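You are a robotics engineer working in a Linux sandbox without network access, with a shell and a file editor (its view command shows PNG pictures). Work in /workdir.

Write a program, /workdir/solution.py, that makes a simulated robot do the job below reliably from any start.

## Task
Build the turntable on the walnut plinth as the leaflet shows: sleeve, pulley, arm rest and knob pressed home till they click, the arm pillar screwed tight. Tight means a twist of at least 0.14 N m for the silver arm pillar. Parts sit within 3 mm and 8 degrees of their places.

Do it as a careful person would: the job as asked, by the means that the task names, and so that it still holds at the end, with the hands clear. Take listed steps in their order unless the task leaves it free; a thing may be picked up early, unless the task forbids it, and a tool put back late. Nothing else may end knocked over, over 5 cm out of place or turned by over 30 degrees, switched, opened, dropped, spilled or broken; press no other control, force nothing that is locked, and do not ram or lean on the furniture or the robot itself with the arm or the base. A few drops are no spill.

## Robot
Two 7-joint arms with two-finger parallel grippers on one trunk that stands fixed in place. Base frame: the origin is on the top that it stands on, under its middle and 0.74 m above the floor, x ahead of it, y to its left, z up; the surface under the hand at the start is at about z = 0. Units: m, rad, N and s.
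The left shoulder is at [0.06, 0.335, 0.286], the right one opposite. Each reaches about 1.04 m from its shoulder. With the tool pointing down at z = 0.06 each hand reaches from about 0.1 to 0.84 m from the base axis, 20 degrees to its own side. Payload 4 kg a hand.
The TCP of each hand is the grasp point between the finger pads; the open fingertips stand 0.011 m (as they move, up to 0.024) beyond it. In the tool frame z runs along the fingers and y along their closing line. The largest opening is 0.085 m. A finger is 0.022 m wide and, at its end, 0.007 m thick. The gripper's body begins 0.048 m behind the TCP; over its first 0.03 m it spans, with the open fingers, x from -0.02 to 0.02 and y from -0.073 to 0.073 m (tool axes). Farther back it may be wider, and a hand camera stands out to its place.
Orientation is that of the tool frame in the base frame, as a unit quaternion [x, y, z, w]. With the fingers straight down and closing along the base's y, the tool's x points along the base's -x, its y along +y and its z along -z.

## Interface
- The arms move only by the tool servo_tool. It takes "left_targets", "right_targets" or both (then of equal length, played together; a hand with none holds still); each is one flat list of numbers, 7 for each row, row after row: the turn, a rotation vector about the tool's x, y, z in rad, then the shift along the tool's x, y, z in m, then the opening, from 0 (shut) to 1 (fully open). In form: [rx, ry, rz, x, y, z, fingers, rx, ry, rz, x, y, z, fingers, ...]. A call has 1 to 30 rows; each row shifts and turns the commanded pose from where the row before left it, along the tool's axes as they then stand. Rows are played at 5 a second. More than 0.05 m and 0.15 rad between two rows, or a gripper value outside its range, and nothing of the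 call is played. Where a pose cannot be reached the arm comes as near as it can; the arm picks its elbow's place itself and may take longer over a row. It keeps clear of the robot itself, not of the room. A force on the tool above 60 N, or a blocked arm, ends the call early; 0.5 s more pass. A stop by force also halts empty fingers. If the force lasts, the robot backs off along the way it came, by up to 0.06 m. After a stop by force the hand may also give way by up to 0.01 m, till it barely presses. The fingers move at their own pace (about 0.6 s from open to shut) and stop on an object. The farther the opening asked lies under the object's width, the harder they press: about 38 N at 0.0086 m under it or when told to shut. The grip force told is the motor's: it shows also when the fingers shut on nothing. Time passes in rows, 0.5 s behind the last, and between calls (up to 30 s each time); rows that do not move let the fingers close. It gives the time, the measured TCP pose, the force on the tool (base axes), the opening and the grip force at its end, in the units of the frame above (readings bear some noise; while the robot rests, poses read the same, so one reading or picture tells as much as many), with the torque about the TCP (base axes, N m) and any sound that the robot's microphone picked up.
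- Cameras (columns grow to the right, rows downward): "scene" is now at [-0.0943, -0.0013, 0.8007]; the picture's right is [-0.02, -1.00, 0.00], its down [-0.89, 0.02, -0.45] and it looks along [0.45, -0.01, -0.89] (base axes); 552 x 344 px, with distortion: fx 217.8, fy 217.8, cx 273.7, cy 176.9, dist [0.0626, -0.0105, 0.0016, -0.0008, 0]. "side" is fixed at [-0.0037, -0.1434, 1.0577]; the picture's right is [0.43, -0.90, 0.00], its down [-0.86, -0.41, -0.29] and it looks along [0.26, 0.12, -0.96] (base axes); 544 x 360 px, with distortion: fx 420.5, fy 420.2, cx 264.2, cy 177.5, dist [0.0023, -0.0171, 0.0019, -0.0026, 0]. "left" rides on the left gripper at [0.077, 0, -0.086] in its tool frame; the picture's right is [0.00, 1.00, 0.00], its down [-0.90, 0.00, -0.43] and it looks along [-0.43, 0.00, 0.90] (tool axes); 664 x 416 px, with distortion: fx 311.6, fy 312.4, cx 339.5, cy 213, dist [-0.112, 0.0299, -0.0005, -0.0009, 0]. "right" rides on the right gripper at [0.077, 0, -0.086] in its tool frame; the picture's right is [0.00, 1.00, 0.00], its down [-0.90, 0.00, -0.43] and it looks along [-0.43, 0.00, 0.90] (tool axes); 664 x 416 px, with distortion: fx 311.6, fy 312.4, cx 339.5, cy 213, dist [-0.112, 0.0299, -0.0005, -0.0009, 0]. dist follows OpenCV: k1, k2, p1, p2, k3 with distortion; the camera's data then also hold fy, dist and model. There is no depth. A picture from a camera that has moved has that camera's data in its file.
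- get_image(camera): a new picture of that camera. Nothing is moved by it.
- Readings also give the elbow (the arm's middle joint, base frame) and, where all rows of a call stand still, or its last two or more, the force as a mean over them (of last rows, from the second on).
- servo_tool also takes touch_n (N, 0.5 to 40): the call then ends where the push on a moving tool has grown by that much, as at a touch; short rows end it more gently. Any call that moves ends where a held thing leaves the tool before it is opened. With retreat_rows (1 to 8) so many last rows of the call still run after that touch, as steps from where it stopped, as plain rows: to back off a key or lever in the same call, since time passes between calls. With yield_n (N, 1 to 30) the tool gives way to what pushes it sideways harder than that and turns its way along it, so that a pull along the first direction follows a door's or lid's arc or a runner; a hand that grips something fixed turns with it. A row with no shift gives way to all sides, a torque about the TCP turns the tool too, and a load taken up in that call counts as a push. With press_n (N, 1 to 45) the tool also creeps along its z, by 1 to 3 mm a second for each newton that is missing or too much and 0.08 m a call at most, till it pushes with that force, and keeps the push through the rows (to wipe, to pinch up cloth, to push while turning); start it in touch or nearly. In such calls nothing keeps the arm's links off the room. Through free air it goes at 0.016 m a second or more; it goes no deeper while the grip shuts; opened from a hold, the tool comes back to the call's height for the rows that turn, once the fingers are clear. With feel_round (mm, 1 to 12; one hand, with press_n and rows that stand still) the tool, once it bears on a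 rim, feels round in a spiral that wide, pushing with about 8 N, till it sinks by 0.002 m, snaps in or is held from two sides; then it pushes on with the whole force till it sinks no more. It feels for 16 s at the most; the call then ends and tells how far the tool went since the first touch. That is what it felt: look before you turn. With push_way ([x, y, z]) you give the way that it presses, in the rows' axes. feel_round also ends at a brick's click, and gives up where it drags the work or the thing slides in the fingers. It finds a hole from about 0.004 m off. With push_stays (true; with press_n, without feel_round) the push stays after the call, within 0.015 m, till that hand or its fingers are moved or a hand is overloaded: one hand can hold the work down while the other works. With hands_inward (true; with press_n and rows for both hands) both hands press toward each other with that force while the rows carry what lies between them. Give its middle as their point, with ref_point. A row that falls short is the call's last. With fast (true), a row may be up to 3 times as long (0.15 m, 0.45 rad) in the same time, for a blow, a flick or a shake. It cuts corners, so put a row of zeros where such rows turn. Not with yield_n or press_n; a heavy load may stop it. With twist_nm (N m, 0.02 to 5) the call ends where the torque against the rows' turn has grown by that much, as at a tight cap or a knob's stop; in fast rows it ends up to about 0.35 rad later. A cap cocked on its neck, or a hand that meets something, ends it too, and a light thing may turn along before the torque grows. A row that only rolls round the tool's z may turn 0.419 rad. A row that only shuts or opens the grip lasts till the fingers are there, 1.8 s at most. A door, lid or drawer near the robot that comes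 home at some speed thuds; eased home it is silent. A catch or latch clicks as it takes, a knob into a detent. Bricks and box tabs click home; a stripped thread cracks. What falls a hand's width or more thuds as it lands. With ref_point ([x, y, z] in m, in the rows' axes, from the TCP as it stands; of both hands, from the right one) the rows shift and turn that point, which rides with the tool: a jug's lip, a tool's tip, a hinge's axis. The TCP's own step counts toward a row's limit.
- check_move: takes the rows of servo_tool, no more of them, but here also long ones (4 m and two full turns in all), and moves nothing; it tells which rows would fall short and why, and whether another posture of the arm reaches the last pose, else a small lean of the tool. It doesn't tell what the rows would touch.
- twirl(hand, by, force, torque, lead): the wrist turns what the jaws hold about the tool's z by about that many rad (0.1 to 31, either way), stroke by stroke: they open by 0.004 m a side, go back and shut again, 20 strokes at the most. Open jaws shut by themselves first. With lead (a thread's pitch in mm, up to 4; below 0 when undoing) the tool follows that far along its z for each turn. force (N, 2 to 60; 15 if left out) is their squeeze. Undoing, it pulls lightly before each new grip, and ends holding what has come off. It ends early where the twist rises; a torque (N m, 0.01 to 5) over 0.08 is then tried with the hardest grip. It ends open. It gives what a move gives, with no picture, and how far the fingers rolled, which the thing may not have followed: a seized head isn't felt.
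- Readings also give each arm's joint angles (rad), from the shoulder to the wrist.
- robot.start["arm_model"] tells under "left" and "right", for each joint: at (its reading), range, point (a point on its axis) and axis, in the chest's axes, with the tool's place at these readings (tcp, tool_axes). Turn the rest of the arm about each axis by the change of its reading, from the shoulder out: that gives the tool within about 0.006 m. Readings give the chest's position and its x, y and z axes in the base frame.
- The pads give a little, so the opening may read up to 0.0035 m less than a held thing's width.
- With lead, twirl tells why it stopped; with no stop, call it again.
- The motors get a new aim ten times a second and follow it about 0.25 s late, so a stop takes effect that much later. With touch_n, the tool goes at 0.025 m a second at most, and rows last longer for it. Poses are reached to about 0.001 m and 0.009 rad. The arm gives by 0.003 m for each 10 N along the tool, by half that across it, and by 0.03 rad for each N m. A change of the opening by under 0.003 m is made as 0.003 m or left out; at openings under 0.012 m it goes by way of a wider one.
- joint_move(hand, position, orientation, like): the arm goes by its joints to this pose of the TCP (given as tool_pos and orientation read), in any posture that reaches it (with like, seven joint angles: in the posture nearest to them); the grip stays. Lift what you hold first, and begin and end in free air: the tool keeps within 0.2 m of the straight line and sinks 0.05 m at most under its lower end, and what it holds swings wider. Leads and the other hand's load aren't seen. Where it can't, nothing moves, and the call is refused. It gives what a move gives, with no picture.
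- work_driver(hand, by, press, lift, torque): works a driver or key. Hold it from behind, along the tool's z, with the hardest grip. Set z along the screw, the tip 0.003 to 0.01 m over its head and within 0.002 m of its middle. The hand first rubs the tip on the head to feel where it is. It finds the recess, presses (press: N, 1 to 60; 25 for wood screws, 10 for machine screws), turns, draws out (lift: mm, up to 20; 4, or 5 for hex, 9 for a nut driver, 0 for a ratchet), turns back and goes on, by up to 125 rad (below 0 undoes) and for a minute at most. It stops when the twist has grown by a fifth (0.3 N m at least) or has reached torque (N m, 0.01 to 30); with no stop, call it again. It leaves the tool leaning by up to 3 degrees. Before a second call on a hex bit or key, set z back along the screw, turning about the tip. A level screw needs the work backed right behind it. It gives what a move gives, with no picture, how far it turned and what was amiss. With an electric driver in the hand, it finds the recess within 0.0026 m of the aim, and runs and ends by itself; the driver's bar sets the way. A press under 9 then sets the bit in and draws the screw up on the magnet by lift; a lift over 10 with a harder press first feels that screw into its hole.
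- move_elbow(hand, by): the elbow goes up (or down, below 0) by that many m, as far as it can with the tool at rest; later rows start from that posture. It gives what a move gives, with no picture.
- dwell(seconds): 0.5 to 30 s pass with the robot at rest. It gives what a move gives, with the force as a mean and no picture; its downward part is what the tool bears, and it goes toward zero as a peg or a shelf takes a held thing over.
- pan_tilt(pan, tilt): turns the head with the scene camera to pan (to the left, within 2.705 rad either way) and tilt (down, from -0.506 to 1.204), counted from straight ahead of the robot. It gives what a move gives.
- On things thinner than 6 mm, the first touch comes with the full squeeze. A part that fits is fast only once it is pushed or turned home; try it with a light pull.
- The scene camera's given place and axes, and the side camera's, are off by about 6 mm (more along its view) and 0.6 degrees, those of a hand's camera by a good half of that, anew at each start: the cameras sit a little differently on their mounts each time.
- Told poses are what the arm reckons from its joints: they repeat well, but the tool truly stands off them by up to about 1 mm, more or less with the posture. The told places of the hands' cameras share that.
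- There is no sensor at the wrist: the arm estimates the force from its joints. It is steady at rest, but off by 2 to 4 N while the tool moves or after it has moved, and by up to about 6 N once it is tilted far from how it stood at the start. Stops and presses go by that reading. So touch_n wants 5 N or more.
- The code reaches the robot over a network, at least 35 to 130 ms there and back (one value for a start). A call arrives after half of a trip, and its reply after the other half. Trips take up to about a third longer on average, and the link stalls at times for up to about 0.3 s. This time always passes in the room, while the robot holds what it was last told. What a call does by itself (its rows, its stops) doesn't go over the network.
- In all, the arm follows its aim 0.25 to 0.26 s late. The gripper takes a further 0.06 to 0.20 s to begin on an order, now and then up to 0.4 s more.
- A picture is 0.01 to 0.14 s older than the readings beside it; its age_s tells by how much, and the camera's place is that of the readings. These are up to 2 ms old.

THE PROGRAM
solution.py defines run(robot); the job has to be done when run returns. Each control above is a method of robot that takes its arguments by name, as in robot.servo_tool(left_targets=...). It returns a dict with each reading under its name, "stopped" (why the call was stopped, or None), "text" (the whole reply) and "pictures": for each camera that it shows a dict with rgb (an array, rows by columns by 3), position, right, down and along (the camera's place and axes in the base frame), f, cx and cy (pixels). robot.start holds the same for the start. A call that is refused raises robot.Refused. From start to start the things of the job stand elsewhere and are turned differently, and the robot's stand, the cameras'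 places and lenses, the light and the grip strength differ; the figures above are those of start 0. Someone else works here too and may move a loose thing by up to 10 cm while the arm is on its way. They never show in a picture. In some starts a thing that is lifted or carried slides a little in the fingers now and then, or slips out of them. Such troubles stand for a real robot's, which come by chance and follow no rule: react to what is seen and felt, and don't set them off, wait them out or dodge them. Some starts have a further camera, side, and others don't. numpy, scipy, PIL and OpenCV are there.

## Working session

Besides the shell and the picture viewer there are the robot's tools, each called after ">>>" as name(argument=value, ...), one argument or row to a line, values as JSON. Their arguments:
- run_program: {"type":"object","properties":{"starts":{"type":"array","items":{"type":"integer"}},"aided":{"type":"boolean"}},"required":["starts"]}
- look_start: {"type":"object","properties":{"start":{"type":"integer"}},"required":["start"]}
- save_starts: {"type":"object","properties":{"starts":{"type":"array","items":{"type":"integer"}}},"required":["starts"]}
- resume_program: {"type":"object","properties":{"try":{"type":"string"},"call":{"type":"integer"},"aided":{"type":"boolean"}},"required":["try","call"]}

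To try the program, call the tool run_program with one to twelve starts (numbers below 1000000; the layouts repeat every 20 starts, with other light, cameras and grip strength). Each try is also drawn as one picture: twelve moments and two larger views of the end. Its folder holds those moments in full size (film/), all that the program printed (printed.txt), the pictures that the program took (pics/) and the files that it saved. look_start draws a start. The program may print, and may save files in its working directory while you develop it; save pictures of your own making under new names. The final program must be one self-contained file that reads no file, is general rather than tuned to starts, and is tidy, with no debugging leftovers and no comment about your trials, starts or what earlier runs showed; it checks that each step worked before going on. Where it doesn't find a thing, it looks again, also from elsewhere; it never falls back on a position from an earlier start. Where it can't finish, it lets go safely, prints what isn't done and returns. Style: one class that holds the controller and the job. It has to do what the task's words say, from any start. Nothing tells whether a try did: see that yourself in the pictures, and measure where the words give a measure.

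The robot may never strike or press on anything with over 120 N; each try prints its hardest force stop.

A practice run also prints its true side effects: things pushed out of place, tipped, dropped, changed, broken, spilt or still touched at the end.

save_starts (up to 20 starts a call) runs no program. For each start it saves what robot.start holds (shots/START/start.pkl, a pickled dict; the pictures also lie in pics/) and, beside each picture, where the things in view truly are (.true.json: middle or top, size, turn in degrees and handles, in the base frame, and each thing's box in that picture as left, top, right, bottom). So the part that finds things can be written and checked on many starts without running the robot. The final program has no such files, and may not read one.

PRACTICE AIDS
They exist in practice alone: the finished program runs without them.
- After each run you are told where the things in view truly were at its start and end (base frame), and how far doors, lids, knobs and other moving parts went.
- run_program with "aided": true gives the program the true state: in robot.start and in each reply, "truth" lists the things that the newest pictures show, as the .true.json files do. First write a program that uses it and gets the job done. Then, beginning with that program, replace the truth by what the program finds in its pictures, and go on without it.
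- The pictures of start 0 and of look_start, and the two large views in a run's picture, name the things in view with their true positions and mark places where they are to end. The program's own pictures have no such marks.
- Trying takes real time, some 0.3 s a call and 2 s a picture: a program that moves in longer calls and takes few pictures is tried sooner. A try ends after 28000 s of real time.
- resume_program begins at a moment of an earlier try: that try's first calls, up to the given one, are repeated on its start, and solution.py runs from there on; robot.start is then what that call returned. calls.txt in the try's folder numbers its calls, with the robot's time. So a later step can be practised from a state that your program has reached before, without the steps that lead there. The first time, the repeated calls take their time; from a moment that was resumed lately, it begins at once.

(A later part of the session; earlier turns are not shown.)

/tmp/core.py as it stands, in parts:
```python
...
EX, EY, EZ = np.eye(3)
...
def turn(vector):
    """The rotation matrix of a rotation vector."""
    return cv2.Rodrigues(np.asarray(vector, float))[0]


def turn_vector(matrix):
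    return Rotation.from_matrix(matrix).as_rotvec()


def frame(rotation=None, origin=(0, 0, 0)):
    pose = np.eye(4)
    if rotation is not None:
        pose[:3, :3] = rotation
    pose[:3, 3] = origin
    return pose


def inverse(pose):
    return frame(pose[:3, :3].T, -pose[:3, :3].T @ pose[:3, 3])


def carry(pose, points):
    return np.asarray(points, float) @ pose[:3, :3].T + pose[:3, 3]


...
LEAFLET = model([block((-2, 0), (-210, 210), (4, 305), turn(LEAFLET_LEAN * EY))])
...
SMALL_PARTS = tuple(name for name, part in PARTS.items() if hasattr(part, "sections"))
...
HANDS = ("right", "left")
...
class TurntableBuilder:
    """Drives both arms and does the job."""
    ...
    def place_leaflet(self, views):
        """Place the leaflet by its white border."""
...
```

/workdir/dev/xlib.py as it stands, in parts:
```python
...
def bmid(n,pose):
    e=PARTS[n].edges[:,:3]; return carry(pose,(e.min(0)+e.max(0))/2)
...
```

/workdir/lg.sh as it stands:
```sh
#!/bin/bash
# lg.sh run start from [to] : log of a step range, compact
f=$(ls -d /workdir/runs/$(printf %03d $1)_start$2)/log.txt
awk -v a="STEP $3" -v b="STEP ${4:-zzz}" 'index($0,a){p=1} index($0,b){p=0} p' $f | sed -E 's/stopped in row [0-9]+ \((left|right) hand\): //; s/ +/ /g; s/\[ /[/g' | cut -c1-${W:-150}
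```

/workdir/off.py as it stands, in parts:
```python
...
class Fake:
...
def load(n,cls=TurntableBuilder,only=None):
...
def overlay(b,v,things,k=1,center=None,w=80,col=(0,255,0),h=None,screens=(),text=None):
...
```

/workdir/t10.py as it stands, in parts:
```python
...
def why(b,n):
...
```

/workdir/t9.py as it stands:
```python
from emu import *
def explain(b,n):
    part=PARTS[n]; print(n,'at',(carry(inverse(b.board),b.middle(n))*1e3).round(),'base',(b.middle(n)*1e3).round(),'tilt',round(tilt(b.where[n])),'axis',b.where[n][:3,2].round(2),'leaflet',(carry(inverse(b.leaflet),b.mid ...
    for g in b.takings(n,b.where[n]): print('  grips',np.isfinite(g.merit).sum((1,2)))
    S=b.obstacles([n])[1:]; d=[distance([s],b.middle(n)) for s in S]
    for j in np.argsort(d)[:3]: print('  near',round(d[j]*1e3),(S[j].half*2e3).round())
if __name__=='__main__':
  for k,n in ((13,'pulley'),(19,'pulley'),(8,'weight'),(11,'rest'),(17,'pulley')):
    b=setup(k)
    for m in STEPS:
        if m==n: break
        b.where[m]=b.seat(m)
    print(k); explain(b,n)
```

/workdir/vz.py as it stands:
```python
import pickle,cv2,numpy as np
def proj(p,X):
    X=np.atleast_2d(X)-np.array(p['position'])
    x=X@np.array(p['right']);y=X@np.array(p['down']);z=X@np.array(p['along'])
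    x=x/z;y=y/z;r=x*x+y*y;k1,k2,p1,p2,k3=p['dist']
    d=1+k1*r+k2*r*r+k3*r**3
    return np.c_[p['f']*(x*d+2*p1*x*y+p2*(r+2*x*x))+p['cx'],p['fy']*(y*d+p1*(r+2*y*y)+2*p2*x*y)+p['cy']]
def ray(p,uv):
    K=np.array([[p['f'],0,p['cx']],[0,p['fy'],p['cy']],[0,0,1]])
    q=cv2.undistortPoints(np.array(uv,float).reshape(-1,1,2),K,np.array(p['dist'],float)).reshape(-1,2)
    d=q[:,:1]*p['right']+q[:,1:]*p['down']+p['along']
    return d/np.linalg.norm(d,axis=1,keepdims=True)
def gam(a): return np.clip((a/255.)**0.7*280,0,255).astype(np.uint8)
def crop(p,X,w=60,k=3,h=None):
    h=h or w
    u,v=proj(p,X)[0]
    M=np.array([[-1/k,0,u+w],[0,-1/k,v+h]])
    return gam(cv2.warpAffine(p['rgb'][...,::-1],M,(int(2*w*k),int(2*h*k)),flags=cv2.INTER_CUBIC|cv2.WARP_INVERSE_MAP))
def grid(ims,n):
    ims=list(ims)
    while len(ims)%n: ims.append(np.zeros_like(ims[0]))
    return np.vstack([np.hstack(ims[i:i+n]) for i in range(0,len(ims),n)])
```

>>> run_program(
  starts=[70,72,73,74,78,79],
  aided=true,
)

```text
start 70: the program ran to its end; ended at 1015 s after 562 calls; force stops 0; side effects: none; picture: runs/025_start70/film.png
truly, at the start (base frame, m): walnut plinth middle [0.347, 0.08, 0.042], turned -90.0 degrees; rubber idler wheel middle [0.366, -0.281, 0.015], turned 103.0 degrees; brass counterweight middle [0.207, 0.02, 0.015], turned 34.0 degrees; yellow singles adapter middle [0.178, -0.424, 0.005], turned 97.0 degrees; black record weight middle [0.467, -0.314, 0.023], turned 159.0 degrees; cream drive hub middle [0.427, -0.201, 0.046], turned -40.0 degrees; spoked platter middle [0.335, 0.38, 0.022], turned -90.0 degrees; tonearm middle [0.349, -0.115, 0.033], turned -90.0 degrees; brass bearing sleeve middle [0.169, -0.205, 0.012], turned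 -144.0 degrees; brass motor pulley middle [0.49, -0.106, 0.008], turned -8.0 degrees; black arm rest middle [0.526, -0.181, 0.008], turned -34.0 degrees; teal speed knob middle [0.177, -0.116, 0.012], turned 99.0 degrees; silver arm pillar middle [0.3, -0.24, 0.033], turned -90.0 degrees; turntable leaflet middle [0.617, 0.089, 0.133], turned -90.0 degrees; yellow t-shirt middle [0.384, -0.45, 0.035], its own corners (two of the hem, then the upper outer ends) [[0.303, -0.445, 0.002], [0.379, -0.427, 0.001], [0.4, -0.548, 0.001], [0.323, -0.377, 0.003]], the middle of its top edge [0.476, -0.503, 0.002], 17% lying open; turntable project board middle [0.335, 0.08, 0.017], turned -90.0 degrees
truly, at the end (base frame, m): walnut plinth middle [0.347, 0.08, 0.042], turned -90.0 degrees; rubber idler wheel middle [0.382, 0.143, 0.068], turned 132.0 degrees; brass counterweight middle [0.433, -0.033, 0.098], turned 50.0 degrees; yellow singles adapter middle [0.355, 0.107, 0.095], turned 112.0 degrees; black record weight middle [0.356, 0.107, 0.114], turned -142.0 degrees; cream drive hub middle [0.355, 0.107, 0.077], turned -64.0 degrees; spoked platter middle [0.356, 0.107, 0.085], turned -90.0 degrees; tonearm middle [0.348, -0.032, 0.097], turned -91.0 degrees; brass bearing sleeve middle [0.355, 0.107, 0.049], turned 107.0 degrees; brass motor pulley middle [0.398, 0.164, 0.062], turned 45.0 degrees; black arm rest middle [0.317, -0.032, 0.07], turned 90.0 degrees; teal speed knob middle [0.267, 0.2, 0.06], turned -14.0 degrees; silver arm pillar middle [0.405, -0.032, 0.075], turned -74.0 degrees; yellow t-shirt middle [0.384, -0.45, 0.035], its own corners (two of the hem, then the upper outer ends) [[0.303, -0.445, 0.002], [0.379, -0.427, 0.001], [0.4, -0.548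, 0.001], [0.323, -0.377, 0.003]], the middle of its top edge [0.476, -0.503, 0.002], 17% lying open; green shorts middle [0.364, 0.614, 0.033], its own corners (two of the hem, then the upper outer ends) [[0.354, 0.568, 0.001], [0.484, 0.577, 0.001], [0.483, 0.682, 0.006], [0.334, 0.707, 0.002]], the middle of its top edge [0.44, 0.634, 0.001], 18% lying open
truly, parts that move: filament dryer power switch slides from 0 (shut) to 14 (open) mm: 0 at the start, 0 to 0 on the way, 0 at the end; filament printer bed slides from 0 (shut) to 130 (open) mm: 0 at the start, 0 to 0 on the way, 0 at the end
The turntable is built.

start 72: the program ran to its end; ended at 872 s after 527 calls; force stops 0; side effects: none; picture: runs/025_start72/film.png
truly, at the start (base frame, m): walnut plinth middle [0.347, 0.03, 0.042], turned -90.0 degrees; rubber idler wheel middle [0.441, -0.223, 0.015], turned -66.0 degrees; brass counterweight middle [0.372, -0.246, 0.015], turned -113.0 degrees; yellow singles adapter middle [0.61, -0.292, 0.005], turned -115.0 degrees; black record weight middle [0.247, -0.317, 0.023], turned 96.0 degrees; cream drive hub middle [0.435, -0.29, 0.048], turned -90.0 degrees; spoked platter middle [0.335, 0.33, 0.022], turned -90.0 degrees; tonearm middle [0.349, -0.165, 0.033], turned -90.0 degrees; brass bearing sleeve middle [0.162, -0.169, 0.014], turned 52.0 degrees; brass motor pulley middle [0.16, -0.377, 0.008], turned -179.0 degrees; black arm rest middle [0.293, -0.358, 0.017], turned 26.0 degrees; teal speed knob middle [0.213, -0.179, 0.018], turned 150.0 degrees; silver arm pillar middle [0.3, -0.29, 0.033], turned -90.0 degrees; turntable leaflet middle [0.604, 0.021, 0.133], turned -92.0 degrees; turntable project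 board middle [0.335, 0.03, 0.017], turned -90.0 degrees; yellow t-shirt middle [0.384, -0.5, 0.035], its own corners (two of the hem, then the upper outer ends) [[0.303, -0.495, 0.002], [0.379, -0.477, 0.001], [0.4, -0.598, 0.001], [0.323, -0.427, 0.003]], the middle of its top edge [0.476, -0.553, 0.002], 17% lying open
truly, at the end (base frame, m): walnut plinth middle [0.347, 0.03, 0.042], turned -90.0 degrees; rubber idler wheel middle [0.382, 0.093, 0.068], turned -50.0 degrees; brass counterweight middle [0.434, -0.083, 0.098], turned -94.0 degrees; yellow singles adapter middle [0.356, 0.057, 0.095], turned -71.0 degrees; black record weight middle [0.355, 0.058, 0.114], turned 126.0 degrees; cream drive hub middle [0.355, 0.057, 0.077], turned -90.0 degrees; spoked platter middle [0.356, 0.057, 0.085], turned -90.0 degrees; tonearm middle [0.349, -0.082, 0.097], turned -91.0 degrees; brass bearing sleeve middle [0.355, 0.057, 0.049], turned 74.0 degrees; brass motor pulley middle [0.398, 0.114, 0.062], turned -65.0 degrees; black arm rest middle [0.317, -0.082, 0.07], turned 90.0 degrees; teal speed knob middle [0.267, 0.15, 0.06], turned -180.0 degrees; silver arm pillar middle [0.405, -0.082, 0.075], turned -75.0 degrees; green shorts middle [0.364, 0.564, 0.033], its own corners (two of the hem, then the upper outer ends) [[0.354, 0.518, 0.001], [0.484, 0.527, 0.001], [0.483, 0.632, 0.006], [0.334, 0.657, 0.002]], the middle of its top edge [0.44, 0.584, 0.001], 18% lying open; yellow t-shirt middle [0.384, -0.5, 0.035], its own corners (two of the hem, then the upper outer ends) [[0.303, -0.495, 0.002], [0.379, -0.477, 0.001], [0.4, -0.598, 0.001], [0.323, -0.427, 0.003]], the middle of its top edge [0.476, -0.553, 0.002], 17% lying open
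truly, parts that move: filament printer bed slides from 0 (shut) to 130 (open) mm: 0 at the start, 0 to 0 on the way, 0 at the end; filament printer start key slides from 0 (shut) to 3 (open) mm: -0 at the start, -0 to -0 on the way, -0 at the end; filament printer power switch slides from 0 (shut) to 14 (open) mm: 0 at the start, 0 to 0 on the way, 0 at the end; filament printer print head slides from 0 (shut) to 200 (open) mm: 0 at the start, 0 to 0 on the way, 0 at the end
The turntable is built.

start 73: the program ran to its end; ended at 867 s after 558 calls; force stops 0; side effects: none; picture: runs/025_start73/film.png
truly, at the start (base frame, m): walnut plinth middle [0.347, 0.03, 0.042], turned -90.0 degrees; rubber idler wheel middle [0.534, -0.242, 0.006], turned -117.0 degrees; brass counterweight middle [0.37, -0.225, 0.015], turned -90.0 degrees; yellow singles adapter middle [0.626, -0.267, 0.005], turned -47.0 degrees; black record weight middle [0.364, -0.323, 0.023], turned -15.0 degrees; cream drive hub middle [0.424, -0.237, 0.038], turned 2.0 degrees; spoked platter middle [0.335, 0.33, 0.022], turned -90.0 degrees; tonearm middle [0.349, -0.165, 0.033], turned -90.0 degrees; brass bearing sleeve middle [0.201, -0.03, 0.023], turned -51.0 degrees; brass motor pulley middle [0.169, -0.278, 0.008], turned 135.0 degrees; black arm rest middle [0.163, -0.376, 0.008], turned 116.0 degrees; teal speed knob middle [0.166, -0.13, 0.009], turned 142.0 degrees; silver arm pillar middle [0.3, -0.29, 0.033], turned -90.0 degrees; turntable project board middle [0.335, 0.03, 0.017], turned -90.0 degrees; turntable leaflet middle [0.604, 0.052, 0.133], turned -89.0 degrees; yellow t-shirt middle [0.384, -0.5, 0.035], its own corners (two of the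 hem, then the upper outer ends) [[0.303, -0.495, 0.002], [0.379, -0.477, 0.001], [0.4, -0.598, 0.001], [0.323, -0.427, 0.003]], the middle of its top edge [0.476, -0.553, 0.002], 17% lying open
truly, at the end (base frame, m): walnut plinth middle [0.347, 0.03, 0.042], turned -90.0 degrees; rubber idler wheel middle [0.382, 0.093, 0.068], turned -73.0 degrees; brass counterweight middle [0.434, -0.082, 0.098], turned -76.0 degrees; yellow singles adapter middle [0.356, 0.057, 0.095], turned -1.0 degrees; black record weight middle [0.356, 0.057, 0.114], turned 30.0 degrees; cream drive hub middle [0.356, 0.057, 0.077], turned 14.0 degrees; spoked platter middle [0.356, 0.057, 0.085], turned -90.0 degrees; tonearm middle [0.349, -0.081, 0.097], turned -90.0 degrees; brass bearing sleeve middle [0.355, 0.057, 0.049], turned -44.0 degrees; brass motor pulley middle [0.398, 0.114, 0.062], turned 23.0 degrees; black arm rest middle [0.317, -0.082, 0.07], turned 90.0 degrees; teal speed knob middle [0.267, 0.15, 0.06], turned 164.0 degrees; silver arm pillar middle [0.405, -0.082, 0.075], turned -81.0 degrees; green shorts middle [0.364, 0.564, 0.033], its own corners (two of the hem, then the upper outer ends) [[0.354, 0.518, 0.001], [0.484, 0.527, 0.001], [0.483, 0.632, 0.006], [0.334, 0.657, 0.002]], the middle of its top edge [0.44, 0.584, 0.001], 18% lying open; yellow t-shirt middle [0.384, -0.5, 0.035], its own corners (two of the hem, then the upper outer ends) [[0.303, -0.495, 0.002], [0.379, -0.477, 0.001], [0.4, -0.598, 0.001], [0.323, -0.427, 0.003]], the middle of its top edge [0.476, -0.553, 0.002], 17% lying open
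truly, parts that move: filament printer bed slides from 0 (shut) to 130 (open) mm: 0 at the start, 0 to 0 on the way, 0 at the end; filament printer start key slides from 0 (shut) to 3 (open) mm: -0 at the start, -0 to -0 on the way, -0 at the end; filament printer power switch slides from 0 (shut) to 14 (open) mm: 0 at the start, 0 to 0 on the way, 0 at the end
Setback: the sleeve slipped out of the fingers.
The turntable is built.

start 74: the program ran to its end; ended at 989 s after 699 calls; force stops 0; side effects: none; picture: runs/025_start74/film.png
truly, at the start (base frame, m): walnut plinth middle [0.347, -0.07, 0.042], turned -90.0 degrees; brass counterweight middle [0.081, -0.211, 0.006], turned -158.0 degrees; yellow singles adapter middle [0.474, -0.454, 0.014], turned -105.0 degrees; black record weight middle [0.37, -0.455, 0.023], turned -90.0 degrees; cream drive hub middle [0.466, -0.34, 0.046], turned -157.0 degrees; spoked platter middle [0.335, 0.23, 0.022], turned -90.0 degrees; tonearm middle [0.349, -0.265, 0.033], turned -90.0 degrees; brass bearing sleeve middle [0.16, -0.218, 0.014], turned 154.0 degrees; brass motor pulley middle [0.204, -0.394, 0.017], turned -141.0 degrees; black arm rest middle [0.271, -0.47, 0.017], turned -74.0 degrees; teal speed knob middle [0.279, -0.328, 0.018], turned 25.0 degrees; silver arm pillar middle [0.3, -0.39, 0.033], turned -90.0 degrees; turntable leaflet middle [0.606, -0.046, 0.133], turned -93.0 degrees; yellow t-shirt middle [0.384, -0.6, 0.035], its own corners (two of the hem, then the upper outer ends) [[0.303, -0.595, 0.002], [0.379, -0.577, 0.001], [0.4, -0.698, 0.001], [0.323, -0.527, 0.003]], the middle of its top edge [0.476, -0.653, 0.002], 17% lying open; turntable project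 board middle [0.335, -0.07, 0.017], turned -90.0 degrees; ten millimeter bolt middle [0.813, -0.051, 0.088], turned 70.0 degrees
truly, at the end (base frame, m): walnut plinth middle [0.347, -0.07, 0.042], turned -90.0 degrees; rubber idler wheel middle [0.382, -0.007, 0.068], turned 57.0 degrees; brass counterweight middle [0.434, -0.182, 0.098], turned -156.0 degrees; yellow singles adapter middle [0.355, -0.043, 0.095], turned -44.0 degrees; black record weight middle [0.355, -0.043, 0.114], turned -30.0 degrees; cream drive hub middle [0.355, -0.043, 0.077], turned -143.0 degrees; spoked platter middle [0.355, -0.042, 0.085], turned -90.0 degrees; tonearm middle [0.349, -0.182, 0.097], turned -90.0 degrees; brass bearing sleeve middle [0.355, -0.043, 0.049], turned -176.0 degrees; brass motor pulley middle [0.398, 0.014, 0.062], turned -150.0 degrees; black arm rest middle [0.317, -0.182, 0.07], turned -88.0 degrees; teal speed knob middle [0.267, 0.05, 0.06], turned 39.0 degrees; silver arm pillar middle [0.405, -0.182, 0.075], turned -150.0 degrees; yellow t-shirt middle [0.384, -0.6, 0.035], its own corners (two of the hem, then the upper outer ends) [[0.303, -0.595, 0.002], [0.379, -0.577, 0.001], [0.4, -0.698, 0.001], [0.323, -0.527, 0.003]], the middle of its top edge [0.476, -0.653, 0.002], 17% lying open; green shorts middle [0.364, 0.464, 0.033], its own corners (two of the hem, then the upper outer ends) [[0.354, 0.418, 0.001], [0.484, 0.427, 0.001], [0.483, 0.532, 0.006], [0.334, 0.557, 0.002]], the middle of its top edge [0.44, 0.484, 0.001], 18% lying open
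truly, parts that move: filament dryer power switch slides from 0 (shut) to 14 (open) mm: 0 at the start, 0 to 0 on the way, 0 at the end; filament printer start key slides from 0 (shut) to 3 (open) mm: -0 at the start, -0 to -0 on the way, -0 at the end; filament printer power switch slides from 0 (shut) to 14 (open) mm: 0 at the start, 0 to 0 on the way, 0 at the end; filament printer bed slides from 0 (shut) to 130 (open) mm: 0 at the start, 0 to 0 on the way, 0 at the end
Setback: the right hand finds no way with the pulley.
Setback: the right hand finds no way with the pulley.
The turntable is built.

start 78: the program ran to its end; ended at 837 s after 506 calls; force stops 0; side effects: none; picture: runs/025_start78/film.png
truly, at the start (base frame, m): walnut plinth middle [0.347, 0.13, 0.042], turned -90.0 degrees; rubber idler wheel middle [0.192, -0.352, 0.006], turned -77.0 degrees; brass counterweight middle [0.204, 0.006, 0.015], turned -26.0 degrees; yellow singles adapter middle [0.471, -0.095, 0.014], turned 58.0 degrees; black record weight middle [0.291, -0.274, 0.023], turned 161.0 degrees; cream drive hub middle [0.503, -0.211, 0.037], turned -173.0 degrees; spoked platter middle [0.335, 0.43, 0.022], turned -90.0 degrees; tonearm middle [0.349, -0.065, 0.033], turned -90.0 degrees; brass bearing sleeve middle [0.17, -0.048, 0.014], turned 83.0 degrees; brass motor pulley middle [0.386, -0.212, 0.017], turned 1.0 degrees; black arm rest middle [0.158, -0.257, 0.008], turned 12.0 degrees; teal speed knob middle [0.106, -0.082, 0.009], turned 144.0 degrees; silver arm pillar middle [0.3, -0.19, 0.033], turned -90.0 degrees; turntable leaflet middle [0.616, 0.114, 0.133], turned -90.0 degrees; turntable project board middle [0.335, 0.13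, 0.017], turned -90.0 degrees; yellow t-shirt middle [0.384, -0.4, 0.035], its own corners (two of the hem, then the upper outer ends) [[0.303, -0.395, 0.002], [0.379, -0.377, 0.001], [0.4, -0.498, 0.001], [0.323, -0.327, 0.003]], the middle of its top edge [0.476, -0.453, 0.002], 17% lying open
truly, at the end (base frame, m): walnut plinth middle [0.347, 0.13, 0.042], turned -90.0 degrees; rubber idler wheel middle [0.382, 0.193, 0.068], turned -47.0 degrees; brass counterweight middle [0.433, 0.018, 0.098], turned 5.0 degrees; yellow singles adapter middle [0.356, 0.156, 0.095], turned 74.0 degrees; black record weight middle [0.356, 0.157, 0.114], turned -153.0 degrees; cream drive hub middle [0.355, 0.157, 0.077], turned -157.0 degrees; spoked platter middle [0.356, 0.157, 0.085], turned -89.0 degrees; tonearm middle [0.349, 0.018, 0.097], turned -90.0 degrees; brass bearing sleeve middle [0.355, 0.157, 0.049], turned 128.0 degrees; brass motor pulley middle [0.398, 0.214, 0.062], turned 175.0 degrees; black arm rest middle [0.317, 0.018, 0.07], turned 90.0 degrees; teal speed knob middle [0.267, 0.25, 0.06], turned -140.0 degrees; silver arm pillar middle [0.405, 0.018, 0.075], turned -60.0 degrees; yellow t-shirt middle [0.384, -0.4, 0.035], its own corners (two of the hem, then the upper outer ends) [[0.303, -0.395, 0.002], [0.379, -0.377, 0.001], [0.4, -0.498, 0.001], [0.323, -0.327, 0.003]], the middle of its top edge [0.476, -0.453, 0.002], 17% lying open; green shorts middle [0.364, 0.664, 0.033], its own corners (two of the hem, then the upper outer ends) [[0.354, 0.618, 0.001], [0.484, 0.627, 0.001], [0.483, 0.732, 0.006], [0.334, 0.757, 0.002]], the middle of its top edge [0.44, 0.684, 0.001], 18% lying open
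truly, parts that move: filament printer bed slides from 0 (shut) to 130 (open) mm: 0 at the start, 0 to 0 on the way, 0 at the end
The turntable is built.

start 79: the program ran to its end; ended at 492 s after 301 calls; force stops 0; side effects: none; picture: runs/025_start79/film.png
truly, at the start (base frame, m): walnut plinth middle [0.347, 0.13, 0.042], turned -90.0 degrees; rubber idler wheel middle [0.489, -0.26, 0.011], turned 114.0 degrees; brass counterweight middle [0.095, -0.044, 0.006], turned 84.0 degrees; yellow singles adapter middle [0.348, -0.273, 0.014], turned -18.0 degrees; black record weight middle [0.085, -0.237, 0.014], turned 141.0 degrees; cream drive hub middle [0.523, -0.137, 0.023], turned -142.0 degrees; spoked platter middle [0.335, 0.43, 0.022], turned -90.0 degrees; tonearm middle [0.349, -0.065, 0.033], turned -90.0 degrees; brass bearing sleeve middle [0.205, -0.071, 0.023], turned 165.0 degrees; brass motor pulley middle [0.489, -0.012, 0.008], turned 47.0 degrees; black arm rest middle [0.238, -0.311, 0.01], turned -23.0 degrees; teal speed knob middle [0.21, 0.018, 0.018], turned -178.0 degrees; silver arm pillar middle [0.3, -0.19, 0.033], turned -90.0 degrees; turntable leaflet middle [0.61, 0.13, 0.133], turned -90.0 degrees; turntable project board middle [0.335, 0.13, 0.017], turned -90.0 degrees; yellow t-shirt middle [0.384, -0.4, 0.035], its own corners (two of the hem, then the upper outer ends) [[0.303, -0.395, 0.002], [0.379, -0.377, 0.001], [0.4, -0.498, 0.001], [0.323, -0.327, 0.003]], the middle of its top edge [0.476, -0.453, 0.002], 17% lying open
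truly, at the end (base frame, m): walnut plinth middle [0.347, 0.13, 0.042], turned -90.0 degrees; rubber idler wheel middle [0.489, -0.26, 0.011], turned 114.0 degrees; brass counterweight middle [0.095, -0.044, 0.006], turned 84.0 degrees; yellow singles adapter middle [0.348, -0.273, 0.014], turned -18.0 degrees; black record weight middle [0.085, -0.237, 0.014], turned 141.0 degrees; cream drive hub middle [0.523, -0.137, 0.023], turned -142.0 degrees; spoked platter middle [0.335, 0.43, 0.022], turned -90.0 degrees; tonearm middle [0.349, -0.065, 0.033], turned -90.0 degrees; brass bearing sleeve middle [0.205, -0.071, 0.023], turned 165.0 degrees; brass motor pulley middle [0.489, -0.012, 0.008], turned 47.0 degrees; black arm rest middle [0.238, -0.311, 0.01], turned -23.0 degrees; teal speed knob middle [0.21, 0.018, 0.018], turned -178.0 degrees; silver arm pillar middle [0.3, -0.19, 0.033], turned -90.0 degrees; yellow t-shirt middle [0.384, -0.4, 0.035], its own corners (two of the hem, then the upper outer ends) [[0.303, -0.395, 0.002], [0.379, -0.377, 0.001], [0.4, -0.498, 0.001], [0.323, -0.327, 0.003]], the middle of its top edge [0.476, -0.453, 0.002], 17% lying open; green shorts middle [0.364, 0.664, 0.033], its own corners (two of the hem, then the upper outer ends) [[0.354, 0.618, 0.001], [0.484, 0.627, 0.001], [0.483, 0.732, 0.006], [0.334, 0.757, 0.002]], the middle of its top edge [0.44, 0.684, 0.001], 18% lying open
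truly, parts that move: filament printer bed slides from 0 (shut) to 130 (open) mm: 0 at the start, 0 to 0 on the way, 0 at the end; filament printer start key slides from 0 (shut) to 3 (open) mm: -0 at the start, -0 to -0 on the way, -0 at the end; filament printer power switch slides from 0 (shut) to 14 (open) mm: 0 at the start, 0 to 0 on the way, 0 at the end
Setback: no hand can bring the pulley to its place.
Setback: no hand can bring the pulley to its place.
Setback: no hand can bring the pulley to its place.
Setback: no hand can bring the pulley to its place.
Setback: no hand can bring the pulley to its place.
Setback: no hand can bring the pulley to its place.
Setback: no hand can bring the pulley to its place.
Setback: no hand can bring the pulley to its place.
Not done: pulley, sleeve, hub, idler, pillar, knob, rest, platter, tonearm, counterweight, adapter, weight (no hand can bring the pulley to its place).
```

```bash
cd /workdir; W=170 ./lg.sh 25 79 pulley | head -24; echo; W=190 ./lg.sh 25 74 pulley sleeve | awk '!s[substr($0,index($0,"]"),60)]++' | head -40
```

```text
[242 363s v73] == STEP pulley
[245 375s v73] inspect pulley 0.35 err[0.4 -0.6 -0.2] tilt90/90
[245 375s v73] plan pulley 0 None None None
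[245 375s v73] plan pulley 0 None None None
[245 375s v73] REPORT Setback: no hand can bring the pulley to its place.
[251 385s v75] plinth [0.37 -0.49 0. ] plinth [-0.44 0.51 42. ] z[9. 75.] tilt0 yaw-90.0
[253 391s v75] inspect pulley 0.35 err[0.4 -0.6 -0.2] tilt90/90
[253 391s v75] plan pulley 0 None None None
[253 391s v75] plan pulley 0 None None None
[253 391s v75] REPORT Setback: no hand can bring the pulley to its place.
[259 402s v77] plinth [0.03 -0.01 0. ] plinth [-0.47 0.52 42. ] z[9. 75.] tilt0 yaw-90.0
[261 408s v77] inspect pulley 0.35 err[0.4 -0.6 -0.2] tilt90/90
[261 408s v77] plan pulley 0 None None None
[261 408s v77] plan pulley 0 None None None
[261 408s v77] REPORT Setback: no hand can bring the pulley to its place.
[267 419s v79] plinth [0.14 0.76 0. ] plinth [-0.6 -0.24 42. ] z[9. 75.] tilt0 yaw-90.0
[269 425s v79] inspect pulley 0.35 err[0.4 -0.6 -0.2] tilt90/90
[269 425s v79] plan pulley 0 None None None
[269 425s v79] plan pulley 0 None None None
[269 425s v79] REPORT Setback: no hand can bring the pulley to its place.
[275 436s v81] plinth [-0.25 -0.31 0. ] plinth [-0.35 0.06 42. ] z[9. 75.] tilt0 yaw-90.0
[277 442s v81] inspect pulley 0.35 err[0.4 -0.6 -0.2] tilt90/90
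[277 442s v81] plan pulley 0 None None None
[277 442s v81] plan pulley 0 None None None

[82 111s v24] == STEP pulley
[88 147s v26] there pillar False 0.02 err[0.2 0.8 -0.2] tilt0/0
[88 147s v26] inspect pulley 0.97 err[-0.3 0.3 -0.2] tilt90/90
[93 161s v26] plan pulley 3 r6.3/38>-52 [0. 0. 27.] 32
[94 161s v27] there pulley True 1.12 
[99 166s v27] gripped r [-149.4 -316. 16.8] F [-0.8, 1.0, 0.5] w 0.016 
[101 167s v27] short right hand would fall short: row 12, 13, 14, 15, 16, 17, 18, 19, 21 (row 12: joint 1, 6 at its end (1 is at the shoulder); short by 0.004 m and 0.017 rad; another postur
[102 168s v27] unwind False [1.72 -0.94 2.15 2.2 0.5 1.09 -0.87] [1.49 -0.61 1.81 2.04 0.17 1.5 -0.73]
[103 168s v27] short right hand would fall short: row 11, 12, 13, 14, 15, 16, 17, 18 (row 11: joint 1, 6 at its end (1 is at the shoulder); short by 0.008 m and 0.017 rad; another posture of
[104 169s v27] unwind False [1.49 -0.61 1.81 2.04 0.17 1.5 -0.73] [1.49 -0.61 1.81 2.04 0.17 1.51 -0.73]
[106 170s v27] unwind False [1.49 -0.61 1.81 2.04 0.17 1.51 -0.73] [1.49 -0.61 1.81 2.04 0.17 1.51 -0.73]
[109 171s v27] short right hand would fall short: row 13, 14, 15, 16, 17, 18, 19, 20, 22 (row 13: joint 1, 6 at its end (1 is at the shoulder); short by 0.02 m and 0.07 rad; another posture 
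[110 172s v27] REPORT Setback: the right hand finds no way with the pulley.
[115 176s v28] unwind False [2.53 -0.31 2.03 2.11 0.05 0.83 -1.81] [2.4 -0.23 1.93 2.03 -0.04 0.98 -1.74]
[116 176s v28] short right hand would fall short: row 4, 5, 6, 7 (row 4: joint 1 at its end (1 is at the shoulder); short by 0.018 m and 0.087 rad; another posture of the arm reaches the las
[117 177s v28] unwind False [2.4 -0.23 1.93 2.03 -0.04 0.98 -1.74] [2.4 -0.23 1.93 2.03 -0.04 0.98 -1.74]
[125 182s v28] short right hand would fall short: row 13, 14, 15 (row 13: joint 1 at its end (1 is at the shoulder); short by 0.004 m and 0.052 rad; another posture of the arm reaches the la
[128 183s v28] short right hand would fall short: row 13 (row 13: joint 1 at its end (1 is at the shoulder); short by 0.003 m and 0.035 rad; another posture of the arm reaches the last pose)
[131 185s v28] short right hand would fall short: row 14, 15, 16, 17 (row 14: joint 1 at its end (1 is at the shoulder); short by 0.009 m and 0.122 rad; another posture of the arm reaches th
[132 186s v28] plinth [0.5 -1.32 0. ] plinth [0.21 0.62 42. ] z[9. 75.] tilt0 yaw-90.0
[134 187s v28] short right hand would fall short: row 5, 6, 7, 8, 9, 10, 11, 12, 13 (row 5: joint 1 at its end (1 is at the shoulder); short by 0.016 m and 0.105 rad; another posture of the 
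[140 190s v28] short right hand would fall short: row 6, 7, 8, 9, 10, 11, 12, 13, 14 (row 6: joint 1 at its end (1 is at the shoulder); short by 0.017 m and 0.122 rad; another posture of the
[150 197s v29] unwind False [2.64 -0.26 1.97 2.02 0.01 0.92 -1.97] [2.62 -0.25 1.96 2.01 -0. 0.93 -1.95]
[152 198s v29] unwind False [2.62 -0.25 1.96 2.01 -0. 0.93 -1.95] [2.62 -0.25 1.96 2.01 -0. 0.93 -1.95]
[159 202s v29] unwind False [2.62 -0.25 1.96 2.01 -0. 0.94 -1.95] [2.62 -0.25 1.96 2.01 -0. 0.94 -1.95]
[166 205s v29] short right hand would fall short: row 3, 4, 5, 6 (row 3: joint 1 at its end (1 is at the shoulder); short by 0.014 m and 0.087 rad; another posture of the arm reaches the las
[167 206s v29] plinth [0. 0.98 0. ] plinth [0.21 -0.35 42. ] z[9. 75.] tilt0 yaw-90.0
[171 212s v29] lower33.9/5 r [-48.1 9.1 58.9] F [-0.3, 0.8, 0.9] w 0.016 touch
[173 215s v29] put r [-28.8 -9. 130.1] F [-0.3, 1.1, -0.7] w 0.0269 
[175 223s v29] unwind True [2.69 -0.92 2.02 1.98 0.22 0.86 -1.49] [0.29 0.39 0. 1.83 -0.58 1.33 -0.81]
[181 229s v31] inspect pulley 1.08 err[-0.7 0.4 -0.2] tilt90/90
[183 233s v31] plan pulley 10 r5.3/30>-60 [-1.8 -0. 24.3] 20
[184 233s v32] there pulley True 0.84 
[188 237s v32] gripped r [-47.5 8.3 58.8] F [0.3, 1.4, 0.8] w 0.016 
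[192 242s v33] drift [-0.5 0.3 0.1] 0.92
[192 242s v33] inhand [-0.2 -0.1 0. ] [-0.1 0.2 -0.2] 0.51 err[-1.4 1.2 0.2] tilt0/180
[195 246s v33] lower20.9/6 r [51. 84.1 52. ] F [-0.2, -0.5, 0.6] w 0.016 touch
[199 251s v33] pressed 18 maxF 17.0 
[203 256s v33] plan pulley 6 r1.1/0>-0 [0. 0. 34.7] 0
[204 256s v34] drift [0.3 -0.6 -0.1] 0.69
```

```bash
cd /workdir && cat t10.py t11.py; sed -n 1,22p emu.py; sed -n 50,80p emu.py
```

```text
from t9 import *
def why(b,n):
    part=PARTS[n]; W=holds(n); res=[]
    for pose in [b.where[n],b.where[n]@frame(turn(np.pi*EX),2*part.middle)][:1+part.reversible]:
        spins=np.array([pose@frame(turn(s*EZ)) for s in W.spins]); T=(spins[None]@W.tools[:,None]).reshape(-1,4,4); wd=np.repeat(W.widths,len(spins))
        for w in np.unique(wd):
            U=T[(wd==w)&(T[:,2,2]<-0.3)&(abs(T[:,2,1])<0.45)]
            if not len(U): continue
            shut=hand_spheres(w); sp=np.vstack([hand_spheres(w+0.004),shut[shut[:,2]==shut[:,2].max()]]); need=0.001+0.06*(fingertip(w)-sp[:,2]); S=b.obstacles([n])
            gaps=clearance(S,carry_all(U,sp[:,:3]),sp[:,3],0.05)-need
            for h in HANDS:
                gap,room=b.room_for(h,U,shut[shut[:,3]>0.006],S,False); m=np.minimum(np.minimum(gaps.min(1),gap-0.012),(room-0.06)*0.1); k=m.argmax(); j=gaps[k].argmin()
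                Pt=carry(U[k],sp[j,:3]); s=S[int(np.argmin([distance([s],Pt) for s in S]))]
                res.append((m[k],f"{h[0]} w{w*1e3:.0f} short{gaps[k].min()*1e3:.1f} rob{gap[k]*1e3:.0f} room{room[k]:.2f} sph{(sp[j]*1e3).round().astype(int)} solid{(s.half*2e3).round().astype(int)} lean{np.degrees(np.arccos(-U[k,2,2])):.0f} side{U[k,2,1]:.2f}"))
    for r in sorted(res,reverse=True)[:6]: print('  ',r[1])
if __name__=='__main__':
    b=setup(19); why(b,'pulley')
    for k,n in((13,'pulley'),(8,'weight')):
        b=setup(k)
        for m in STEPS:
            if m==n: break
            b.where[m]=b.seat(m); b.fitted.append(m)
        st,goal=b.takings(n,b.where[n]),b.grips(n,b.seat(n)); P=b.carries(st,goal,3); print(k,len(P),[(p.hand,round(p.merit,1)) for p in P])
        P=b.detours(n,st,goal,False); print(len(P),[(p.hand,round(p.merit,1)) for p in P[:8]])
        for p in P[:3]:
            b.park(b.other(p.hand)); print(b.route(p.hand,shifted(p.pick,0.045*EZ)) is not None)
from t10 import *
def route_why(s,hand,goal):
    start=s.aim[hand]; spheres,solids=s.moving_spheres(hand),s.obstacles()
    print('   start',(start[:3,3]*1e3).round(),'z',start[:3,2].round(2),s.postures(hand,np.array([start,goal]))[0].round(2).tolist(),'goal',(goal[:3,3]*1e3).round(),goal[:3,2].round(2))
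    for k,path in enumerate(s.ways(hand,start,goal)):
        if k not in (0,2,4,6,8,15): continue
        poses = np.array([start, goal] + path + [between(start, path[0], 0.5), between(goal, path[-1], 0.5)])
        gap = s.room_for(hand, poses, spheres, solids)[0]; gaps = clearance(solids, carry_all(poses, spheres[:, :3]), spheres[:, 3]).min(1)
        print('   ',k,'ends',(gaps[:2]*1e3).round(),'mid',(gaps[2:-2].min()*1e3).round(),gaps[2:-2].argmin(),len(path),'half',(gaps[-2:]*1e3).round(),'| rob',(gap[:2]*1e3).round(),(gap[2:].min()*1e3).round(),gap[2:].argmin())
_r=Emu.way_to
def route(s,h,g):
    r=_r(s,h,g)
    if r is None and s.__dict__.get('told',0)<2: s.told=s.__dict__.get('told',0)+1; print('  noway',s.load[h] and s.load[h].name,h); route_why(s,h,g)
    return r
Emu.way_to=route
for k in map(int,sys.argv[1:]): go(k)
# kinematic emulator: whole job with perfect vision and contact, to find planning failures
from off import *
import sys, copy
ALL=pickle.load(open('all.pkl','rb'))
class Emu(TurntableBuilder):
    log=[]
    def call(s,control,**a):
        r=dict(text='',stopped=None)
        if control=='servo_tool':
            for h in HANDS:
                if h+'_targets' in a:
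                    P=s.P[h]; rows=np.reshape(a[h+'_targets'],(-1,7)); s.T+=0.2*len(rows)+0.6
                    for w in rows:
                        P=P@frame(turn(w[:3]),w[3:6]); s.W[h]=max(w[6]*OPEN,s.width[h])
                        if s.postures(h,P[None])[1][0]<-0.0: s.bad+=1
                    s.P[h]=P
        return r
    def pose(s,h): return s.P[h] if hasattr(s,'P') else super().pose(h)
    def joints(s,h): return s.postures(h,s.P[h][None])[0][0]
    def opening(s,h): return s.W[h]
    def shortfall(s,h,poses): return None
    def look(s,h): s.looks+=1; return SimpleNamespace(hand=h,tool=s.pose(h),opening=s.opening(h),lens=s.lens[h])
    def close_ups(s,p,c,*a,**k):
        r=super().close_ups(p,c,*a,**k)
        if len(r)<c: s.note+=f' views{len(r)}'
        return r
def setup(k,seed=None):
    b,V=load(ALL[k]['run'],Emu,only=lambda i,s:False); b.where=dict(ALL[k]['where']); b.clutter=placed(SHIRT,b.board@frame(None,(0.037,-0.53,0)))
    b.shirt=b.clutter
    for n in SMALL_PARTS:
        p=b.where[n]; pts=carry(p,PARTS[n].edges[:,:3]); b.where[n]=shifted(p,EZ*max(0,-pts[:,2].min()))
    t=ALL[k]['truth']['leaflet']; R=turn(np.radians(t['yaw']+90)*EZ); b.leaflet=frame(R,np.array(t['centre'])-R@(0.0965,0,0.133))
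    b.P={h:frame(tool_turn(0.0),(0.40,y,0.29)) for h,y in (('left',.2),('right',-.2))}; b.aim=dict(b.P); b.W={h:OPEN for h in HANDS}; b.width={h:0 for h in HANDS}
    b.T=b.looks=b.bad=b.errs=0; b.calibrated=set(HANDS); b.fitted=[]; b.parked=set(); b.note=''
    return b
def go(k,verbose=True):
    b=setup(k); out=[]; t0=time.time()
    for n in STEPS:
        b.note=''; e=b.errs
        try: b.persist(b.fit,n)
        except Setback as t: out.append(f'FAIL {n}{b.note[:150]}'); break
        if b.errs>e or 'put' in b.note or 'views' in b.note: out.append(n+b.note[:150])
    print(k,f'T{b.T:.0f} looks{b.looks} bad{b.bad} cpu{time.time()-t0:.0f}','; '.join(out),flush=True)
if __name__=='__main__':
    for k in map(int,sys.argv[1:]): go(k)
```

```bash
cd /workdir && export OMP_NUM_THREADS=1 && grep -v "there" runs/025_start79/log.txt | sed -E 's/ +/ /g' | cut -c1-110 | sed -n '1,70p' | grep -v "finds.* [01]\.[0-9]*/[0-9]$" | head -50; grep -i -c "refus" runs/025_start74/calls.txt; grep -i "joint_move\|refus" runs/025_start74/calls.txt | head -5; cat > t21.py <<'E'
from emu import *
import re
src=open('t10.py').read(); exec(src[src.index('def why'):src.index('if __name__')])
b,V=load((25,79),only=lambda i,s:False)
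T=b.truth
for n,p in b.where.items(): print(n,((bmid(n,p)-T[n]['centre'])*1e3).round(0) if n in SMALL_PARTS else '',end='; ')
t=T['leaflet']; R=turn(np.radians(t['yaw']+90)*EZ); L=frame(R,np.array(t['centre'])-R@(0.0965,0,0.133))
print('\nleaflet',b.leaflet[:3,3]*1e3,np.degrees(turn_vector(b.leaflet[:3,:3])),L[:3,3]*1e3,t['yaw'])
why(b,'pulley'); b.leaflet=L; print(); why(b,'pulley')
E
python3 t21.py
```

```text
[44 55s v13] survey right 9
[87 113s v26] survey left 9
[87 113s v26] finds tonearm 26 0.77/1 0.03/191 -0.10/223
[87 113s v26] finds sleeve 26 1.26/1 0.33/114
[87 113s v26] finds pulley 26 0.24/395 0.18/381 0.14/398
[88 113s v26] short left hand would fall short: row 1 (row 1: joint 6 at its end (1 is at the shoulder); short
[88 113s v26] unwind False [-0.3 1. -0.16 0.59 0.02 1.82 2.75] [-0.3 1. -0.16 0.59 0.02 1.82 2.75]
[89 113s v26] short left hand would fall short: row 1 (row 1: joint 6 at its end (1 is at the shoulder); short
[89 113s v26] unwind False [-0.3 1. -0.16 0.59 0.02 1.82 2.75] [-0.3 1. -0.16 0.59 0.02 1.82 2.75]
[90 113s v26] short left hand would fall short: row 1, 2 (row 1: joint 6 at its end (1 is at the shoulder); sh
[90 113s v26] unwind False [-0.3 1. -0.16 0.59 0.02 1.82 2.75] [-0.3 1. -0.16 0.59 0.02 1.82 2.75]
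[91 113s v26] short left hand would fall short: row 1 (row 1: joint 6 at its end (1 is at the shoulder); short
[91 113s v26] unwind False [-0.3 1. -0.16 0.59 0.02 1.82 2.75] [-0.3 1. -0.16 0.59 0.02 1.82 2.75]
[92 113s v26] short left hand would fall short: row 1, 2 (row 1: joint 6 at its end (1 is at the shoulder); sh
[92 113s v26] unwind False [-0.3 1. -0.16 0.59 0.02 1.82 2.75] [-0.3 1. -0.16 0.59 0.02 1.82 2.75]
[93 113s v26] short left hand would fall short: row 1 (row 1: joint 6 at its end (1 is at the shoulder); short
[93 113s v26] unwind False [-0.3 1. -0.16 0.59 0.02 1.82 2.75] [-0.3 1. -0.16 0.59 0.02 1.82 2.75]
[108 157s v30] inspect pulley 0.08 GONE
[114 166s v32] inspect pulley 0.05 GONE
[126 183s v36] inspect pulley 0.14 GONE
[126 183s v36] finds rest 26 0.72/2 0.19/315 0.07/944
[126 183s v36] finds pillar 26 0.94/1 0.18/303 0.10/325
[126 183s v36] stock missing ['pulley']
[126 183s v36] finds pulley 26 0.80/322 0.72/327 0.41/317
[132 220s v38] inspect pulley -0.0 GONE
[144 234s v42] inspect pulley 0.15 GONE
[156 251s v46] inspect pulley 0.1 GONE
[162 261s v48] inspect pulley 0.1 GONE
[174 276s v52] inspect pulley 0.02 GONE
[187 299s v56] inspect pulley 0.04 GONE
[187 299s v56] stock missing ['pulley']
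[187 299s v56] search ['pulley']
[212 327s v64] survey right 8
[242 363s v73] survey left 9
[242 363s v73] finds pulley 17 1.46/1 0.32/394
[242 363s v73] stock missing []
[242 363s v73] == STEP pulley
[245 375s v73] inspect pulley 0.35 err[ 0.4 -0.6 -0.2] tilt90/90
[245 375s v73] plan pulley 0 None None None
[245 375s v73] plan pulley 0 None None None
[245 375s v73] REPORT Setback: no hand can bring the pulley to its place.
[251 385s v75] plinth [ 0.37 -0.49 0. ] plinth [-0.44 0.51 42. ] z[ 9. 75.] tilt0 yaw-90.0
[253 391s v75] inspect pulley 0.35 err[ 0.4 -0.6 -0.2] tilt90/90
[253 391s v75] plan pulley 0 None None None
[253 391s v75] plan pulley 0 None None None
[253 391s v75] REPORT Setback: no hand can bring the pulley to its place.
[259 402s v77] plinth [ 0.03 -0.01 0. ] plinth [-0.47 0.52 42. ] z[ 9. 75.] tilt0 yaw-90.0
[261 408s v77] inspect pulley 0.35 err[ 0.4 -0.6 -0.2] tilt90/90
[261 408s v77] plan pulley 0 None None None
[261 408s v77] plan pulley 0 None None None
0
175 223.2 s joint_move
adapter [-0. -0.  0.]; hub [-0. -0.  0.]; platter ; knob [-0.  0.  0.]; idler [-1. -1. -1.]; weight [-0.  1.  0.]; tonearm ; counterweight [ 0. -0.  0.]; sleeve [-0. -0. -0.]; pillar [-0. -0. -0.]; rest [-1. -0. -1.]; pulley [ 0. -1. -0.]; 
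leaflet [478.51 140.55   0.  ] [ 0.    0.   -0.54] [513.5 130.    0. ] -90.0
   r w16 short-6.5 rob40 room0.07 sph[ -8  18 -20   8] solid[210 290  26] lean34 side-0.29
   l w16 short-6.5 rob40 room0.06 sph[ -8  18 -20   8] solid[210 290  26] lean34 side-0.29
   r w16 short-6.5 rob40 room0.07 sph[ -8  18 -20   8] solid[210 290  26] lean34 side-0.29
   l w16 short-6.5 rob40 room0.06 sph[ -8  18 -20   8] solid[210 290  26] lean34 side-0.29
   l w21 short-12.5 rob40 room0.21 sph[  0 -18 -72  24] solid[24 24 19] lean62 side-0.00
   l w21 short-12.5 rob40 room0.21 sph[  0 -18 -72  24] solid[24 24 19] lean62 side0.00

   l w21 short0.3 rob40 room0.43 sph[ -8 -57 -73  12] solid[  2 420 301] lean13 side0.00
   l w21 short0.3 rob40 room0.43 sph[ -8 -57 -73  12] solid[  2 420 301] lean13 side-0.00
   r w21 short-1.3 rob40 room0.65 sph[ -8 -32 -24  12] solid[210 290  26] lean2 side-0.00
   r w21 short-1.3 rob40 room0.65 sph[ -8 -32 -24  12] solid[210 290  26] lean2 side0.00
   r w16 short-1.4 rob40 room0.55 sph[ 11 -15  24   0] solid[  2 420 301] lean10 side-0.03
   l w16 short-1.4 rob40 room0.41 sph[ 11 -15  24   0] solid[  2 420 301] lean10 side-0.03
```

```bash
cd /workdir && export OMP_NUM_THREADS=1 && cat > lf.py <<'E'
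from off import *
import sys,os
if not os.path.exists('leaf_set.pkl') or 'new' in sys.argv:
    S=[]
    for f in sorted(glob.glob('runs/02[1-9]_*/dump.pkl')+glob.glob('runs/03[0-9]_*/dump.pkl')):
        d=pickle.load(open(f,'rb')); r=f.split('/')[1]
        sh=[s for s in d['shots'][:30] if s['tag'] in('cal','survey')]
        if len(sh)>8 and 'leaflet' in sh[-1]['truth']: S.append(r); d['shots']=sh; pickle.dump(d,open(f'/tmp/leaf_{r}.pkl','wb'))
    pickle.dump(S,open('leaf_set.pkl','wb'))
S=pickle.load(open('leaf_set.pkl','rb'))
def get(r):
    d=pickle.load(open(f'/tmp/leaf_{r}.pkl','rb'))
    d['start']['pictures']={h:dict(f=311.6,cx=339.5,cy=213,rgb=np.zeros((416,664,3))) for h in HANDS}
    b=TurntableBuilder(Fake(d['start']))
    for k,v in d.items():
        if k not in('shots','start'): setattr(b,k,v)
    V=[]
    for s in d['shots']:
        im=cv2.GaussianBlur(s['rgb'].astype(np.float32),(0,0),0.7); V.append(SimpleNamespace(**s,image=im))
    t=V[-1].truth['leaflet']; R=turn(np.radians(t['yaw']+90)*EZ); L=frame(R,np.array(t['centre'])-R@(0.0965,0,0.133))
    return b,V,L
def E(p,L): return np.r_[(p-L)[:2,3]*1e3,np.degrees(turn_vector(p[:3,:3]@L[:3,:3].T)[2])].round(1)
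if __name__=='__main__':
    for r in S:
        b,V,L=get(r); e0=E(b.leaflet,L); b.place_leaflet(V); print(r,e0,E(b.leaflet,L),carry(inverse(b.board),L[:3,3])*1e3)
    b,V,L=get('025_start79')
    cv2.imwrite('v/a.png',grid([overlay(b,v,[(LEAFLET,b.leaflet),(LEAFLET,L,(0,0,255))],0.8) for v in V[:4]],2))
E
python3 lf.py new
```

```text
021_start40 [ 0.6 -2.2  0.3] [ 0.6 -1.8  0.3] [169.43  10.76   0.  ]
021_start41 [-1.3  1.2  0.5] [-1.1 -0.   0.1] [150.15  15.01   0.  ]
021_start43 [ 1.5 -0.1 -0.2] [ 1.5 -0.2 -0.3] [156.5   36.19   0.  ]
021_start51 [ 0.8 -1.9  0.3] [ 0.7 -1.6  0.3] [166.35  16.57   0.  ]
023_start42 [-0.3 -1.1 -0. ] [-0.4  1.9 -0.8] [146.4 -10.9   0. ]
023_start44 [ 1.7  0.5 -0.3] [ 1.7  0.3 -0.3] [165.26  -3.29   0.  ]
023_start45 [-0.4 -2.9 -0.3] [-0.6  1.1 -0.1] [161.65   1.93   0.  ]
023_start46 [ 0.6 -0.7  0.2] [ 0.6  2.2 -0.6] [163.41  18.84   0.  ]
023_start47 [-0.3  1.2  0.2] [-0.2 -1.9  0.1] [161.25  -7.14   0.  ]
023_start48 [ 0.4  2.4 -0.5] [ 0.4 -1.1  0.1] [151.58  16.11   0.  ]
024_start49 [1.  0.5 0. ] [ 1.   0.4 -0. ] [157.01   8.56   0.  ]
024_start55 [ 0.1 -2.2  0.1] [ 0.1 -1.7  0.2] [154.86   7.72   0.  ]
024_start56 [-0.  -1.3  0.4] [-0.2  0.7  0.1] [155.18 -21.73   0.  ]
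024_start57 [1.  1.1 0.5] [1.  0.  0.2] [163.02 -15.01   0.  ]
024_start64 [ 1.1  3.6 -0.1] [ 1.   0.3 -0.2] [165.98  -6.29   0.  ]
024_start71 [ 0.2 -1.8  0.3] [ 0.2 -1.3  0.5] [166.81  16.3    0.  ]
025_start70 [-1.4 -1.4 -0.3] [-2.   0.2  0.1] [175.03   8.76   0.  ]
025_start72 [ 0.3 -0.3  0.5] [ 0.4 -0.8  0.3] [160.61  -5.2    0.  ]
025_start73 [-0.1  2.5  0.4] [ 0.3  0.6 -0.2] [160.71  20.36   0.  ]
025_start74 [ 0.4 -0.8  0.7] [-2.4 -1.2  0.7] [163.38  28.17   0.  ]
025_start78 [ 0.1 -1.6  0.8] [0.1 1.5 0.1] [172.94 -16.54   0.  ]
025_start79 [-35.   10.6  -0.5] [ 0.6 -0.3 -0.1] [166.43   0.32   0.  ]
```

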